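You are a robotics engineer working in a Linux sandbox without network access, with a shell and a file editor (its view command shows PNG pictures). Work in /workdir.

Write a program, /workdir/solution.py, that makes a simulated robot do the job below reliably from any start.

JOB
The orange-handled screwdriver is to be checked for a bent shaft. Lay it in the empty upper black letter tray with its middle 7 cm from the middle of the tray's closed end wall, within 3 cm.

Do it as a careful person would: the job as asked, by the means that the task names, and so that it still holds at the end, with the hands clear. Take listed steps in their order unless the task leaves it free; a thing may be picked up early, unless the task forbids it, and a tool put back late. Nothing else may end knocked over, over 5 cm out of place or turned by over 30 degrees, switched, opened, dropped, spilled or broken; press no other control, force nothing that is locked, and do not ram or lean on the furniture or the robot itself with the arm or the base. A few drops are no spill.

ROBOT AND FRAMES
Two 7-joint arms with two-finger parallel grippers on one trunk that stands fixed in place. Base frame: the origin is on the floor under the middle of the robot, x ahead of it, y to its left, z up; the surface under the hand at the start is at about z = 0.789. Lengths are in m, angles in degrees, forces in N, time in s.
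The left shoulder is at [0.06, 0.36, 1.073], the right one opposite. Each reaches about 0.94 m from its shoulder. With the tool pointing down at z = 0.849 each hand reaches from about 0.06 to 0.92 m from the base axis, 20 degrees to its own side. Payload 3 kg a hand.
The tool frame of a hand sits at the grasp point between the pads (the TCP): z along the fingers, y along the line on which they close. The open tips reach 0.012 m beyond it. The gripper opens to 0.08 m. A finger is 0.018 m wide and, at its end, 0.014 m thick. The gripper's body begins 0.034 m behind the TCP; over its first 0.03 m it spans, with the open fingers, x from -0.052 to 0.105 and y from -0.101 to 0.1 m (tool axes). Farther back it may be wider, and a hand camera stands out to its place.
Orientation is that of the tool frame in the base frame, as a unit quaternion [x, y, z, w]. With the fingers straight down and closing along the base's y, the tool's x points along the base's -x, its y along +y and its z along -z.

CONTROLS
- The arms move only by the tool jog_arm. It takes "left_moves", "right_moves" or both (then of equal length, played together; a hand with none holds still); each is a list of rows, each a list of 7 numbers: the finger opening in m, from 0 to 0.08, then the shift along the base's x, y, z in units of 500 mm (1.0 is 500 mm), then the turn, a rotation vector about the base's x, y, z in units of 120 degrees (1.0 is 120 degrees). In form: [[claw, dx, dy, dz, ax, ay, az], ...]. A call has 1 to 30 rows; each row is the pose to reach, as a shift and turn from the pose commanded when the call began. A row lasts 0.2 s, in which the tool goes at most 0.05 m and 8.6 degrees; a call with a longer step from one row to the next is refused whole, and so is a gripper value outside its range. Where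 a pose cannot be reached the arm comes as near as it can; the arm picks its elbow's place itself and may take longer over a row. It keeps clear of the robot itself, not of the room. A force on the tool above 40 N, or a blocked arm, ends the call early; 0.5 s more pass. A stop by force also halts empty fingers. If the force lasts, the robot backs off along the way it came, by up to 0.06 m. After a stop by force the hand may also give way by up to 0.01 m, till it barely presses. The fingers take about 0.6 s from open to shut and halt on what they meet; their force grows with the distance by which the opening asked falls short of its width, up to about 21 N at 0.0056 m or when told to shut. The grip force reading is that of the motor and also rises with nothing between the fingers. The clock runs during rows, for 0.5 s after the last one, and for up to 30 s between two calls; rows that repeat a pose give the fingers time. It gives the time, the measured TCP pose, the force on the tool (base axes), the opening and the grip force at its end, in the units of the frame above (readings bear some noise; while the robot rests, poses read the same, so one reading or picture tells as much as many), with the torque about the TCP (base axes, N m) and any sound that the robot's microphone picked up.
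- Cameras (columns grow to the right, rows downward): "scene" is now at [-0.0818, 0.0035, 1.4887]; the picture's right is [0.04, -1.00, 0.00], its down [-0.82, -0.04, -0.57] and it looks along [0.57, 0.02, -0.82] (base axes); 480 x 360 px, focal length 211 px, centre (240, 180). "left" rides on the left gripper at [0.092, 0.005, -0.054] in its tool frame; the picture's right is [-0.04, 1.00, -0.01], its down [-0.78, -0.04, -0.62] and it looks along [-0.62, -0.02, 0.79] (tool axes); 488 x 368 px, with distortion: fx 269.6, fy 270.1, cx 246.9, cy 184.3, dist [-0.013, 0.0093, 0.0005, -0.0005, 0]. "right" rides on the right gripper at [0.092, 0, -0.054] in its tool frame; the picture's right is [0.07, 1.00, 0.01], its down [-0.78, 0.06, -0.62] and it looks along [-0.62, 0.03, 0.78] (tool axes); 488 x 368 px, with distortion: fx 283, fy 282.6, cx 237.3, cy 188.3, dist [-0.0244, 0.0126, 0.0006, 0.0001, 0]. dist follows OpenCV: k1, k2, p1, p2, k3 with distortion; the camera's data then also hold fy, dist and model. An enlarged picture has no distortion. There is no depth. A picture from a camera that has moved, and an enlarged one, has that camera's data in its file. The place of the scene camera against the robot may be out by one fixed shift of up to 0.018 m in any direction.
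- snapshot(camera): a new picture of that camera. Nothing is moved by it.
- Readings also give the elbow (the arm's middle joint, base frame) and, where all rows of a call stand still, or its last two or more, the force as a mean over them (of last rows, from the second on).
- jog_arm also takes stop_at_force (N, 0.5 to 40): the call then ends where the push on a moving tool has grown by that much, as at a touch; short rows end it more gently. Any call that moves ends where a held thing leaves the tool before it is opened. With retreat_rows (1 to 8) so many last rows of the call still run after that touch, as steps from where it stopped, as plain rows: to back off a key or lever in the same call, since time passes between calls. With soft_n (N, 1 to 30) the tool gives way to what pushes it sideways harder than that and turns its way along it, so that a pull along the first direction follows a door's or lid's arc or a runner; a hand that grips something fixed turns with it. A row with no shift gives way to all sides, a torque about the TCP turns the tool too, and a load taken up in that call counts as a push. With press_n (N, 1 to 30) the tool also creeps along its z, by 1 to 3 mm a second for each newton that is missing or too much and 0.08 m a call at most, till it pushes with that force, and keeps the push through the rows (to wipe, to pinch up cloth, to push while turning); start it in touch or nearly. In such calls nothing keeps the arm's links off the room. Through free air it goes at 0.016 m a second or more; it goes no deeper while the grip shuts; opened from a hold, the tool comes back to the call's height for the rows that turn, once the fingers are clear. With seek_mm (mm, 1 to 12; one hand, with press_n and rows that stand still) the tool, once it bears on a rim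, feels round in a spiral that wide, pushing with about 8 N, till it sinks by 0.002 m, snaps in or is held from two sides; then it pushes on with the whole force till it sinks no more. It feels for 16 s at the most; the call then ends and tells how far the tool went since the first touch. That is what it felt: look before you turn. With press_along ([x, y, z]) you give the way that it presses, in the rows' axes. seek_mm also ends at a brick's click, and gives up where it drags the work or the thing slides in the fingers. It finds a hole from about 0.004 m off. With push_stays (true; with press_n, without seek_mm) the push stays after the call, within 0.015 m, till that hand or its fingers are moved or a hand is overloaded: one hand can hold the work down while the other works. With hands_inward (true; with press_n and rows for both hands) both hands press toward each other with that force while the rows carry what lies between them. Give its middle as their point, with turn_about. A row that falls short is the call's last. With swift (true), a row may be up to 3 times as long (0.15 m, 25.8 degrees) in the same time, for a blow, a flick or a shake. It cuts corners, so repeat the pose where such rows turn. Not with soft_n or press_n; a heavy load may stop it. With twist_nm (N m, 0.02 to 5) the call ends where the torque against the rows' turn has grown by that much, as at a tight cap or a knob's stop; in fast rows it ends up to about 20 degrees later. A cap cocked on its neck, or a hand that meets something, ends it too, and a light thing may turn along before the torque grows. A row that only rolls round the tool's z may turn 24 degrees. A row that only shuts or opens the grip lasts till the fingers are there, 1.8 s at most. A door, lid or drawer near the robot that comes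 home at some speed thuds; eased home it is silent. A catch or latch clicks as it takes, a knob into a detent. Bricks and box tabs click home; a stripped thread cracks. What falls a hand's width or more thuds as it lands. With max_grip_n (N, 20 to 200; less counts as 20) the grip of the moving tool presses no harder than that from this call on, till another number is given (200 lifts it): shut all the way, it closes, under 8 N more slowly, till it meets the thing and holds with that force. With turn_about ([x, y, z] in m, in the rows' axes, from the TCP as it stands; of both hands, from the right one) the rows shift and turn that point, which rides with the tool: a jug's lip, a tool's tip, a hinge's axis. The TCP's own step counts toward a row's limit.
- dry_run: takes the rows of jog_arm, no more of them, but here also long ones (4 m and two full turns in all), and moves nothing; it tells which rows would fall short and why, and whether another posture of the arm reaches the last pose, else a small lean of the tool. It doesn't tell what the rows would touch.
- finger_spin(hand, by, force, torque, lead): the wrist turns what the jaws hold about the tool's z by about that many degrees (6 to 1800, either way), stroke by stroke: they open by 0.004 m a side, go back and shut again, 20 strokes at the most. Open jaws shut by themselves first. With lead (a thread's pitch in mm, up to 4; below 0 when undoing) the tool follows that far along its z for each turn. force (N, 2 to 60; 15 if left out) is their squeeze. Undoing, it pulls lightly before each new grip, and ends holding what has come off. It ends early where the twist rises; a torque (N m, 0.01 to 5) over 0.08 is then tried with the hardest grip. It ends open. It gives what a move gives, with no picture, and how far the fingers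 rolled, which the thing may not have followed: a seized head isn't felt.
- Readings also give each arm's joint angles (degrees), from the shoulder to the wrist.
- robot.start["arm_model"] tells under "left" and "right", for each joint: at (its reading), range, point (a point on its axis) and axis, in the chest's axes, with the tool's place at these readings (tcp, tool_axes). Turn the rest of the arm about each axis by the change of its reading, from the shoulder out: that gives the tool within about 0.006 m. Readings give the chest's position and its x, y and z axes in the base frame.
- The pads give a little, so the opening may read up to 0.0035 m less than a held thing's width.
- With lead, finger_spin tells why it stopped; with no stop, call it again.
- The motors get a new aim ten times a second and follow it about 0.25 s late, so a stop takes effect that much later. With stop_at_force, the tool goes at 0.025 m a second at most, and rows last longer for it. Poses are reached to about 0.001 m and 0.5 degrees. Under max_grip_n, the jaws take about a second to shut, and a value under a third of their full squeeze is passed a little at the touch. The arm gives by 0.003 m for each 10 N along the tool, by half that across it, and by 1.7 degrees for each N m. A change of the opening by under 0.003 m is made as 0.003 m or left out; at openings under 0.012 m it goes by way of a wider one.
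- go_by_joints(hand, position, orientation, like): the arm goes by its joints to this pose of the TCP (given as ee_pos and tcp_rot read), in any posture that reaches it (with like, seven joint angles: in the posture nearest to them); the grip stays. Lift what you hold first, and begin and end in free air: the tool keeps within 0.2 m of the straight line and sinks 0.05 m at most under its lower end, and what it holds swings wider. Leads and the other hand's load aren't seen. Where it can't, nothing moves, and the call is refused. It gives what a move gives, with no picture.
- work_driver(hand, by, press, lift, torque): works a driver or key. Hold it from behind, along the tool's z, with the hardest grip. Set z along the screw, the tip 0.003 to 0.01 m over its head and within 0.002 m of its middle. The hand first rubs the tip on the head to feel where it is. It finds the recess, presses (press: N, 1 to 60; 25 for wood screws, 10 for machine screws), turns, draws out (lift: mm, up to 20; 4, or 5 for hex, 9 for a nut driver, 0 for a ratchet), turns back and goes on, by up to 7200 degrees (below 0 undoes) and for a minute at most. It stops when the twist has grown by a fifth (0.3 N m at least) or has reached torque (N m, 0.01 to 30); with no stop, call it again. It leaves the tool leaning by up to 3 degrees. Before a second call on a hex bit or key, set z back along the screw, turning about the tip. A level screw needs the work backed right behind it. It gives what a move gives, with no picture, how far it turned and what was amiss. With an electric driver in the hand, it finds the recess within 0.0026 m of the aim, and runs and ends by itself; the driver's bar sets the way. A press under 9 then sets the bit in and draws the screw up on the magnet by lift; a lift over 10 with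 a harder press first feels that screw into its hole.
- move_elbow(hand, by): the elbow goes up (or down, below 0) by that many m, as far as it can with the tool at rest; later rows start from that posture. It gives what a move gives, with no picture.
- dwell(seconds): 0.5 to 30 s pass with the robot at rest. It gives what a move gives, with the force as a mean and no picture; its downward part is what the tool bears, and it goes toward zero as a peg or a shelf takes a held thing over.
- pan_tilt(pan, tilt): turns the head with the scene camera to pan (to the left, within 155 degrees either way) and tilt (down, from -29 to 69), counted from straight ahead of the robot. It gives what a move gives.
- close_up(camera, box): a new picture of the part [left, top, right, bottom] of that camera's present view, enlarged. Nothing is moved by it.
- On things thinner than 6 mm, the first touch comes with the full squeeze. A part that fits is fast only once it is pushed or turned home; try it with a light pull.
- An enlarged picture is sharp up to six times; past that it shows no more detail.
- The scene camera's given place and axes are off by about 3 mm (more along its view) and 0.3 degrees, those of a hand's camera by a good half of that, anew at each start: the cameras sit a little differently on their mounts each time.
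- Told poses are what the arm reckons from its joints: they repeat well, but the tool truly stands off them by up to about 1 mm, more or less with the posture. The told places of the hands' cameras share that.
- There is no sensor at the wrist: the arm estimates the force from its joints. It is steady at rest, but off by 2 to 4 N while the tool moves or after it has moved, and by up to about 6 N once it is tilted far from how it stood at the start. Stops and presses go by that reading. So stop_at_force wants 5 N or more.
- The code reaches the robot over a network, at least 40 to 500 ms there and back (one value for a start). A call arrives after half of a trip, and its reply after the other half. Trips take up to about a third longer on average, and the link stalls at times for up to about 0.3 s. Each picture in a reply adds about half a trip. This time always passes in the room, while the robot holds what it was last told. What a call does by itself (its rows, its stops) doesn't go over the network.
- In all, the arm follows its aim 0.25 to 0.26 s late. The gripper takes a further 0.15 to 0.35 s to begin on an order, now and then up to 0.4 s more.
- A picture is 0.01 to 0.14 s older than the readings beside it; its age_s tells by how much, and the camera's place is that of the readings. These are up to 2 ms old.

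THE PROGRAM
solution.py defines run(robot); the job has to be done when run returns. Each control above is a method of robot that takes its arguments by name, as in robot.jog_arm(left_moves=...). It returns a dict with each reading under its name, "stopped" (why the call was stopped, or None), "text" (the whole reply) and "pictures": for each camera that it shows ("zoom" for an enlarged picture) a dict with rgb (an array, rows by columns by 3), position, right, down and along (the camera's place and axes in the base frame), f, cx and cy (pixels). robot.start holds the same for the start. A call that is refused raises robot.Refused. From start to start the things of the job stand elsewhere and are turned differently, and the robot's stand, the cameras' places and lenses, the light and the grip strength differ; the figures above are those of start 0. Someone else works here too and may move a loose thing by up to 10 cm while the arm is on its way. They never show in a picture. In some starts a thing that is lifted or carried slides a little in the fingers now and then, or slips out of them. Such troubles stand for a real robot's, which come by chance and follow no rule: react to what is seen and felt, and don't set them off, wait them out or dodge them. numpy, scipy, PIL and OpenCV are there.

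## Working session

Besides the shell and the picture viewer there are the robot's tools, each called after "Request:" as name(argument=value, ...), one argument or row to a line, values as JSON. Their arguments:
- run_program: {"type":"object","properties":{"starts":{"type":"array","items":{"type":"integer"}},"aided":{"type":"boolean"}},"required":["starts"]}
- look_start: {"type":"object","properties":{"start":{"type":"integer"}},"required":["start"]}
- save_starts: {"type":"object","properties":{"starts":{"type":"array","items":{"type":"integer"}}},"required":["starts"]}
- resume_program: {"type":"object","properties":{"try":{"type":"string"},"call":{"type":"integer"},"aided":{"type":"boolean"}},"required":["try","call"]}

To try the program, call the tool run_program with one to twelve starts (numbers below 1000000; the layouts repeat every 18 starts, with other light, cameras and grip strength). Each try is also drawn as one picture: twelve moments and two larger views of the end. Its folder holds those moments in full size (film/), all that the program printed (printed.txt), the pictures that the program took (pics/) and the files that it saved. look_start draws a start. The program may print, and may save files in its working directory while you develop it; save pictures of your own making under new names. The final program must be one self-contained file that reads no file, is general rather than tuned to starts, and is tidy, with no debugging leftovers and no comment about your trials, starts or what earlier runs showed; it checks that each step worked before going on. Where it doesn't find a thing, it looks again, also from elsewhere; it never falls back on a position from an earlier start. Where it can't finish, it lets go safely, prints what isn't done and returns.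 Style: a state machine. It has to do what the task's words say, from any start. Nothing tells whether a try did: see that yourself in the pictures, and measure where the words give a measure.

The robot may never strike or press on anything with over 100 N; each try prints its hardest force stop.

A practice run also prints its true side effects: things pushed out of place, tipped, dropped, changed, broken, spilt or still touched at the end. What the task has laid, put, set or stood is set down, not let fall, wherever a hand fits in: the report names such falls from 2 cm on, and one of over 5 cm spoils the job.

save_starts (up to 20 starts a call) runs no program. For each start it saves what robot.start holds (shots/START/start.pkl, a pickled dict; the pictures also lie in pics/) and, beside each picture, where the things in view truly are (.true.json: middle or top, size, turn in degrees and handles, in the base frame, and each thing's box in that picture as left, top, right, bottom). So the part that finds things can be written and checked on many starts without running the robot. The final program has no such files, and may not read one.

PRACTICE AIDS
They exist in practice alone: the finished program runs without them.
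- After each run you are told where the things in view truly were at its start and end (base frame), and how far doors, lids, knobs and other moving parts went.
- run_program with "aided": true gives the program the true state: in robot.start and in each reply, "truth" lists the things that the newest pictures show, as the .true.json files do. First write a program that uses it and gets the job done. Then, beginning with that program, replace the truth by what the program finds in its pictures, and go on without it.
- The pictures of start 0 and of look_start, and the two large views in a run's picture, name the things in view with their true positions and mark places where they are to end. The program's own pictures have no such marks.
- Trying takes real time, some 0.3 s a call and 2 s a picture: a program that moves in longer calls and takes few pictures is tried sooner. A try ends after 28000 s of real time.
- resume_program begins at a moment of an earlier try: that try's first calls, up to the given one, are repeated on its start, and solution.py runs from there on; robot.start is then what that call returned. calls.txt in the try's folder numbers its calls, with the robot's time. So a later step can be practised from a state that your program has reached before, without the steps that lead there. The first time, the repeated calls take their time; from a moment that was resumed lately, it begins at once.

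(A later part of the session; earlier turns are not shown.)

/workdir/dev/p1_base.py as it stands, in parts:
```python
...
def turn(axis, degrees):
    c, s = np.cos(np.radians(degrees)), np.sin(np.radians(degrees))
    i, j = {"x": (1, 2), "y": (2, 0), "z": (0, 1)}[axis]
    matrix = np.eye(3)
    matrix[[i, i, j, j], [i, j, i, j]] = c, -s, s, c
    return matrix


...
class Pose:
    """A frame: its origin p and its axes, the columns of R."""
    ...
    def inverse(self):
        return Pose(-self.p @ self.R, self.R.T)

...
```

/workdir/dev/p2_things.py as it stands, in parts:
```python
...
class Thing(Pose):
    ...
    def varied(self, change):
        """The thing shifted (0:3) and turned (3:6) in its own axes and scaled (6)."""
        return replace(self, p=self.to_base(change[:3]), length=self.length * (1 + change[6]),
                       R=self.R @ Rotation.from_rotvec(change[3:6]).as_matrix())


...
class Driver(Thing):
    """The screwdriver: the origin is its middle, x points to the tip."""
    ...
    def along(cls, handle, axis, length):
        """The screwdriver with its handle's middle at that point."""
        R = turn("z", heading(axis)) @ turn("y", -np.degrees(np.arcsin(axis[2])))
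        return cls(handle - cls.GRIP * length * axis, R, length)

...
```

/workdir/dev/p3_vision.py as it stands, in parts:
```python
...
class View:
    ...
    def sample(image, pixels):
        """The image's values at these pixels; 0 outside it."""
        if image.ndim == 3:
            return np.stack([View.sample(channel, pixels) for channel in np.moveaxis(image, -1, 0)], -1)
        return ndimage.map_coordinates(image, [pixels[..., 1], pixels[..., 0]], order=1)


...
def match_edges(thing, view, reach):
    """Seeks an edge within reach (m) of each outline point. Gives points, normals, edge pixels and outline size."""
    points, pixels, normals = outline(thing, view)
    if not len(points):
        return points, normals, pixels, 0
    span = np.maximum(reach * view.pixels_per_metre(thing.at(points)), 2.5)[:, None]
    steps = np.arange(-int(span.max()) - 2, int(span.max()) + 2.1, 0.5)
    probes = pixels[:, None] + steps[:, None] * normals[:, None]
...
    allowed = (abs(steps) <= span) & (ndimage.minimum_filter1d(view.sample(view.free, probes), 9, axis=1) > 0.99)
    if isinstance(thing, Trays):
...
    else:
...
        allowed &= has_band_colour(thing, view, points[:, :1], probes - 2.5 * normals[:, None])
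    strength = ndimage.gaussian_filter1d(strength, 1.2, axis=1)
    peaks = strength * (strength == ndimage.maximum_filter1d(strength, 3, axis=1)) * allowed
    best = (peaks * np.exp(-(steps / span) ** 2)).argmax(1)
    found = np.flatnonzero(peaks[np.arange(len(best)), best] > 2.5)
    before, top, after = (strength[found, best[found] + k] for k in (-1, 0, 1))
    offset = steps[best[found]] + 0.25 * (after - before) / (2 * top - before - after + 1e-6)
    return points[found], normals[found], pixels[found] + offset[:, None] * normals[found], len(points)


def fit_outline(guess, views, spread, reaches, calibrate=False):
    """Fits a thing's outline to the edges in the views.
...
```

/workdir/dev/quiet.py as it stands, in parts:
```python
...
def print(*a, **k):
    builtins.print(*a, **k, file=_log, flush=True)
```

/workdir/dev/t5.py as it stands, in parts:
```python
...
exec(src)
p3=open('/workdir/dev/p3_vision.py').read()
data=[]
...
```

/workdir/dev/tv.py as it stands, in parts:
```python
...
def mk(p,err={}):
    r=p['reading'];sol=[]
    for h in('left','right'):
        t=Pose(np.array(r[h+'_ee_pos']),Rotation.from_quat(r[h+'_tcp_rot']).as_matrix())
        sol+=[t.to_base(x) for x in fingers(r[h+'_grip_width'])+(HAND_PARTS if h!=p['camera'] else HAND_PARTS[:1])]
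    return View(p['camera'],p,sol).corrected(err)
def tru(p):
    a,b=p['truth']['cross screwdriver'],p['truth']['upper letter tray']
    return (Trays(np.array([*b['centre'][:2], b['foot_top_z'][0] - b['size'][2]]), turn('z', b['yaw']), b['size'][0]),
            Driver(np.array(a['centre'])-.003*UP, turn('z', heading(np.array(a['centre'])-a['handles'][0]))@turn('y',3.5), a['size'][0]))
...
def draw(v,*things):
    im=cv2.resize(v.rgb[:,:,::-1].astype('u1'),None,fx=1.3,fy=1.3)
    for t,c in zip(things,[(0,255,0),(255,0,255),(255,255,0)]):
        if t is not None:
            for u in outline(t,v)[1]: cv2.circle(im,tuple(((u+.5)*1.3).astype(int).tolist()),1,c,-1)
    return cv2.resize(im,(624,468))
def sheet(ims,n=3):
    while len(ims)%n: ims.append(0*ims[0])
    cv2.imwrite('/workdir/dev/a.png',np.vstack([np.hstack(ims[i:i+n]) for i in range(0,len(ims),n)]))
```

View /workdir/dev/a.png

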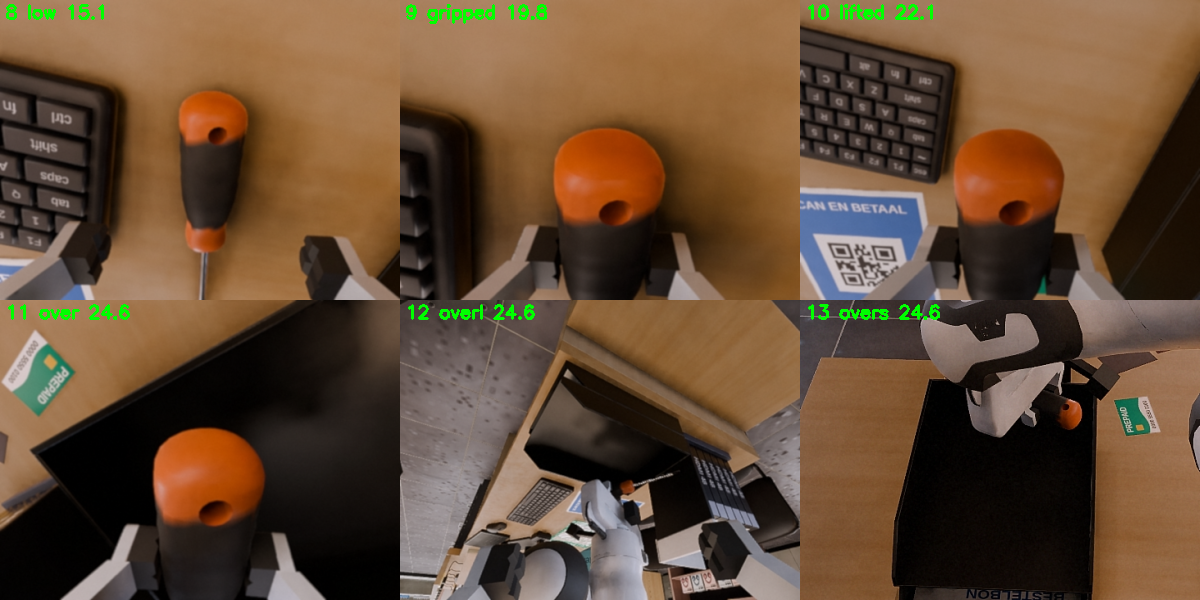

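View /workdir/dev/b.png

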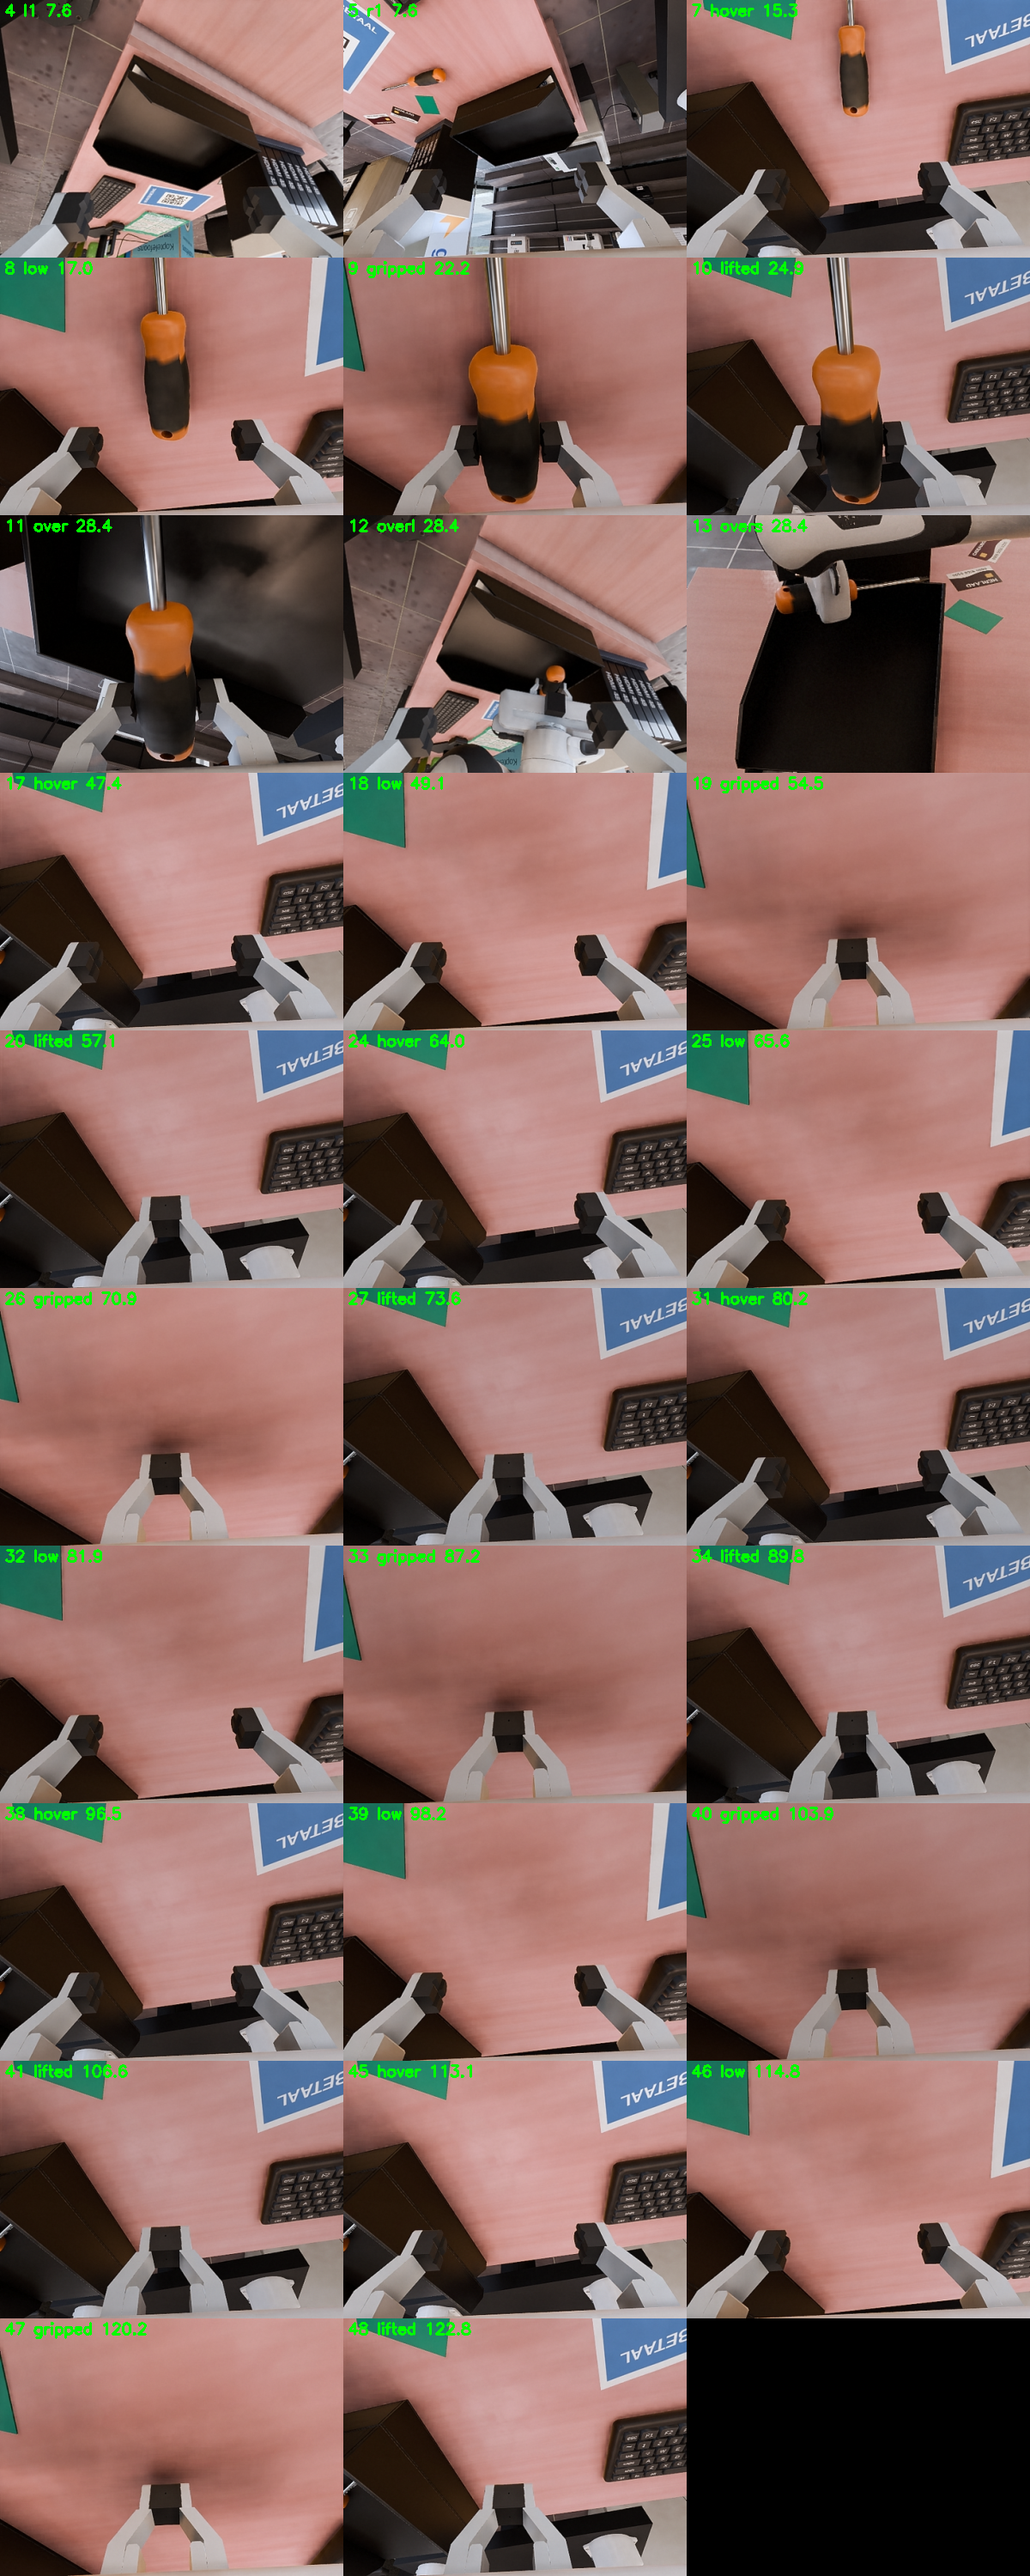

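```bash
cd /workdir && python3 - <<'EOF'
s=open('dev/p3_vision.py').read()
s=s.replace('''    rise = np.gradient(view.sample(view.rgb, probes), 0.5, axis=1)
''','''    colours = view.sample(view.rgb, probes)
''')
s=s.replace('''        strength = np.maximum(rise.mean(-1), 0)
''','''        strength = np.maximum(np.gradient(colours.mean(-1), 0.5, axis=1), 0)
''')
s=s.replace('''        strength = np.sqrt((rise ** 2).mean(-1))
''','''        strength = 70 * np.linalg.norm(np.gradient(np.log(colours + 30), 0.5, axis=1), axis=-1)
''')
open('dev/p3_vision.py','w').write(s)
EOF
cat > dev/t6.py <<'EOF'
exec(open('/workdir/dev/tv.py').read())
ims=[];rng=np.random.default_rng(0)
def fit_held(guess,v):
    spread=[0.01,0.002,0.004,0,0.15,0.02,0]
    fits=[fit_outline(guess.varied(np.array([s,0,0,0,0,0,0])),[v],spread,(0.008,0.005,0.003,0.002)) for s in (0,-0.012,0.012)]
    return max(fits,key=lambda f:f.share)
for d in sorted(glob.glob('runs/00[56]*/pics.pkl')):
    P=pickle.load(open(d,'rb')); g=lambda t:next((p for p in P if p['tag']==t),None)
    if not g('gripped'): continue
    def tool(p): r=p['reading']; return Pose(np.array(r['right_ee_pos']),Rotation.from_quat(r['right_tcp_rot']).as_matrix())
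    D=tru(g('gripped'))[1]; held=tool(g('gripped')).inverse()@D
    line=d[9:-9]
    for tag in('gripped','lifted','over','over'):
        p=g(tag); w=tool(p)@held; G=Driver(w.p,w.R,D.length); v=mk(p)
        G2=G
        if tag=='over':
            G2=Driver.along(G.handle+G.R[:,0]*rng.uniform(-.012,.012),G.R@turn('y',rng.uniform(-10,10))[:,0],G.length)
        f=fit_held(G2,v); x=f.thing
        line+=' | %s dip %.1f sh %.2f'%(((x.handle-G.handle)@G.R*1000).round(1),x.dip-G.dip,f.share)
    ims.append(cv2.resize(draw(v,x,G),(400,300))); print(line)
sheet(ims,4)
EOF
export OMP_NUM_THREADS=1; time python3 dev/t6.py
```

```text
start1 | [-3.  -2.2 -0.4] dip -1.2 sh 0.89 | [-3.6 -1.9 -0.5] dip 0.3 sh 0.96 | [-3.9 -1.7  1.4] dip -1.6 sh 0.93 | [-4.2 -1.8  4. ] dip -6.1 sh 0.96
start0 | [-4.9  2.1  5.4] dip 3.0 sh 0.69 | [-5.   1.8  4.7] dip 2.7 sh 0.76 | [-1.9  2.2  2.1] dip 9.3 sh 0.75 | [-5.5  2.6  5.1] dip 4.0 sh 0.74
start12 | [-5.6 -0.   1.5] dip 1.6 sh 0.91 | [-5.1  0.2  1.2] dip 1.1 sh 0.97 | [-6.9  0.2 -0. ] dip 7.2 sh 0.94 | [-6.6  0.5  4.5] dip -3.1 sh 1.00
start14 | [-1.4 -0.4 -2.5] dip -0.7 sh 0.90 | [-1.3 -0.3 -1.6] dip 0.3 sh 0.95 | [ 0.5 -0.7 -7.1] dip -9.7 sh 0.94 | [-0.3 -0.5 -1.8] dip -1.8 sh 0.93
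start15 | [-0.7  1.2  1.1] dip 0.2 sh 0.91 | [-0.9  1.5  2. ] dip -1.2 sh 0.94 | [-1.5  1.2  1.6] dip 0.2 sh 0.96 | [-1.3  1.2  1.8] dip -1.0 sh 0.97
start17 | [-8.6  0.3  1.9] dip 1.5 sh 0.99 | [ 2.9 -0.4  4.2] dip 1.3 sh 0.99 | [ 7.   0.1 -3.1] dip -13.2 sh 0.80 | [3.4 0.1 2. ] dip -2.9 sh 0.95
start2 | [-5.7  0.7 -1.1] dip -0.6 sh 0.82 | [-5.5  0.6 -1. ] dip -0.4 sh 0.83 | [-6.   0.7 -1. ] dip -0.6 sh 0.93 | [27.7  3.9 -6.5] dip 4.5 sh 0.90
start3 | [-4.3 -1.   0.5] dip 0.4 sh 0.83 | [-4.2 -0.9  0.2] dip -1.0 sh 0.85 | [-5.  -0.7  0.8] dip 0.8 sh 0.90 | [-4.9 -0.7  0.6] dip 0.4 sh 0.92
start7 | [-4.2  1.2 -0.3] dip 1.5 sh 0.95 | [-3.7  0.7 -0.7] dip 0.5 sh 0.98 | [-5.2  0.4 -1.5] dip 3.9 sh 0.69 | [-5.   0.4  1.3] dip -1.9 sh 0.95
start8 | [-2.7  0.3  0.7] dip -0.2 sh 0.90 | [-3.6  0.6  1. ] dip -0.2 sh 0.83 | [-4.3  0.9 -0. ] dip 2.6 sh 0.74 | [-4.   0.6  1. ] dip -0.6 sh 0.84
start9 | [-4.2 -0.7 -1. ] dip -0.2 sh 0.84 | [-4.4 -0.7 -1. ] dip -1.0 sh 0.85 | [-5.6 -0.6  0.3] dip -0.4 sh 0.91 | [-5.6 -0.6  0.3] dip -0.3 sh 0.91
real	0m7.116s
user	0m6.679s
sys	0m0.252s
```

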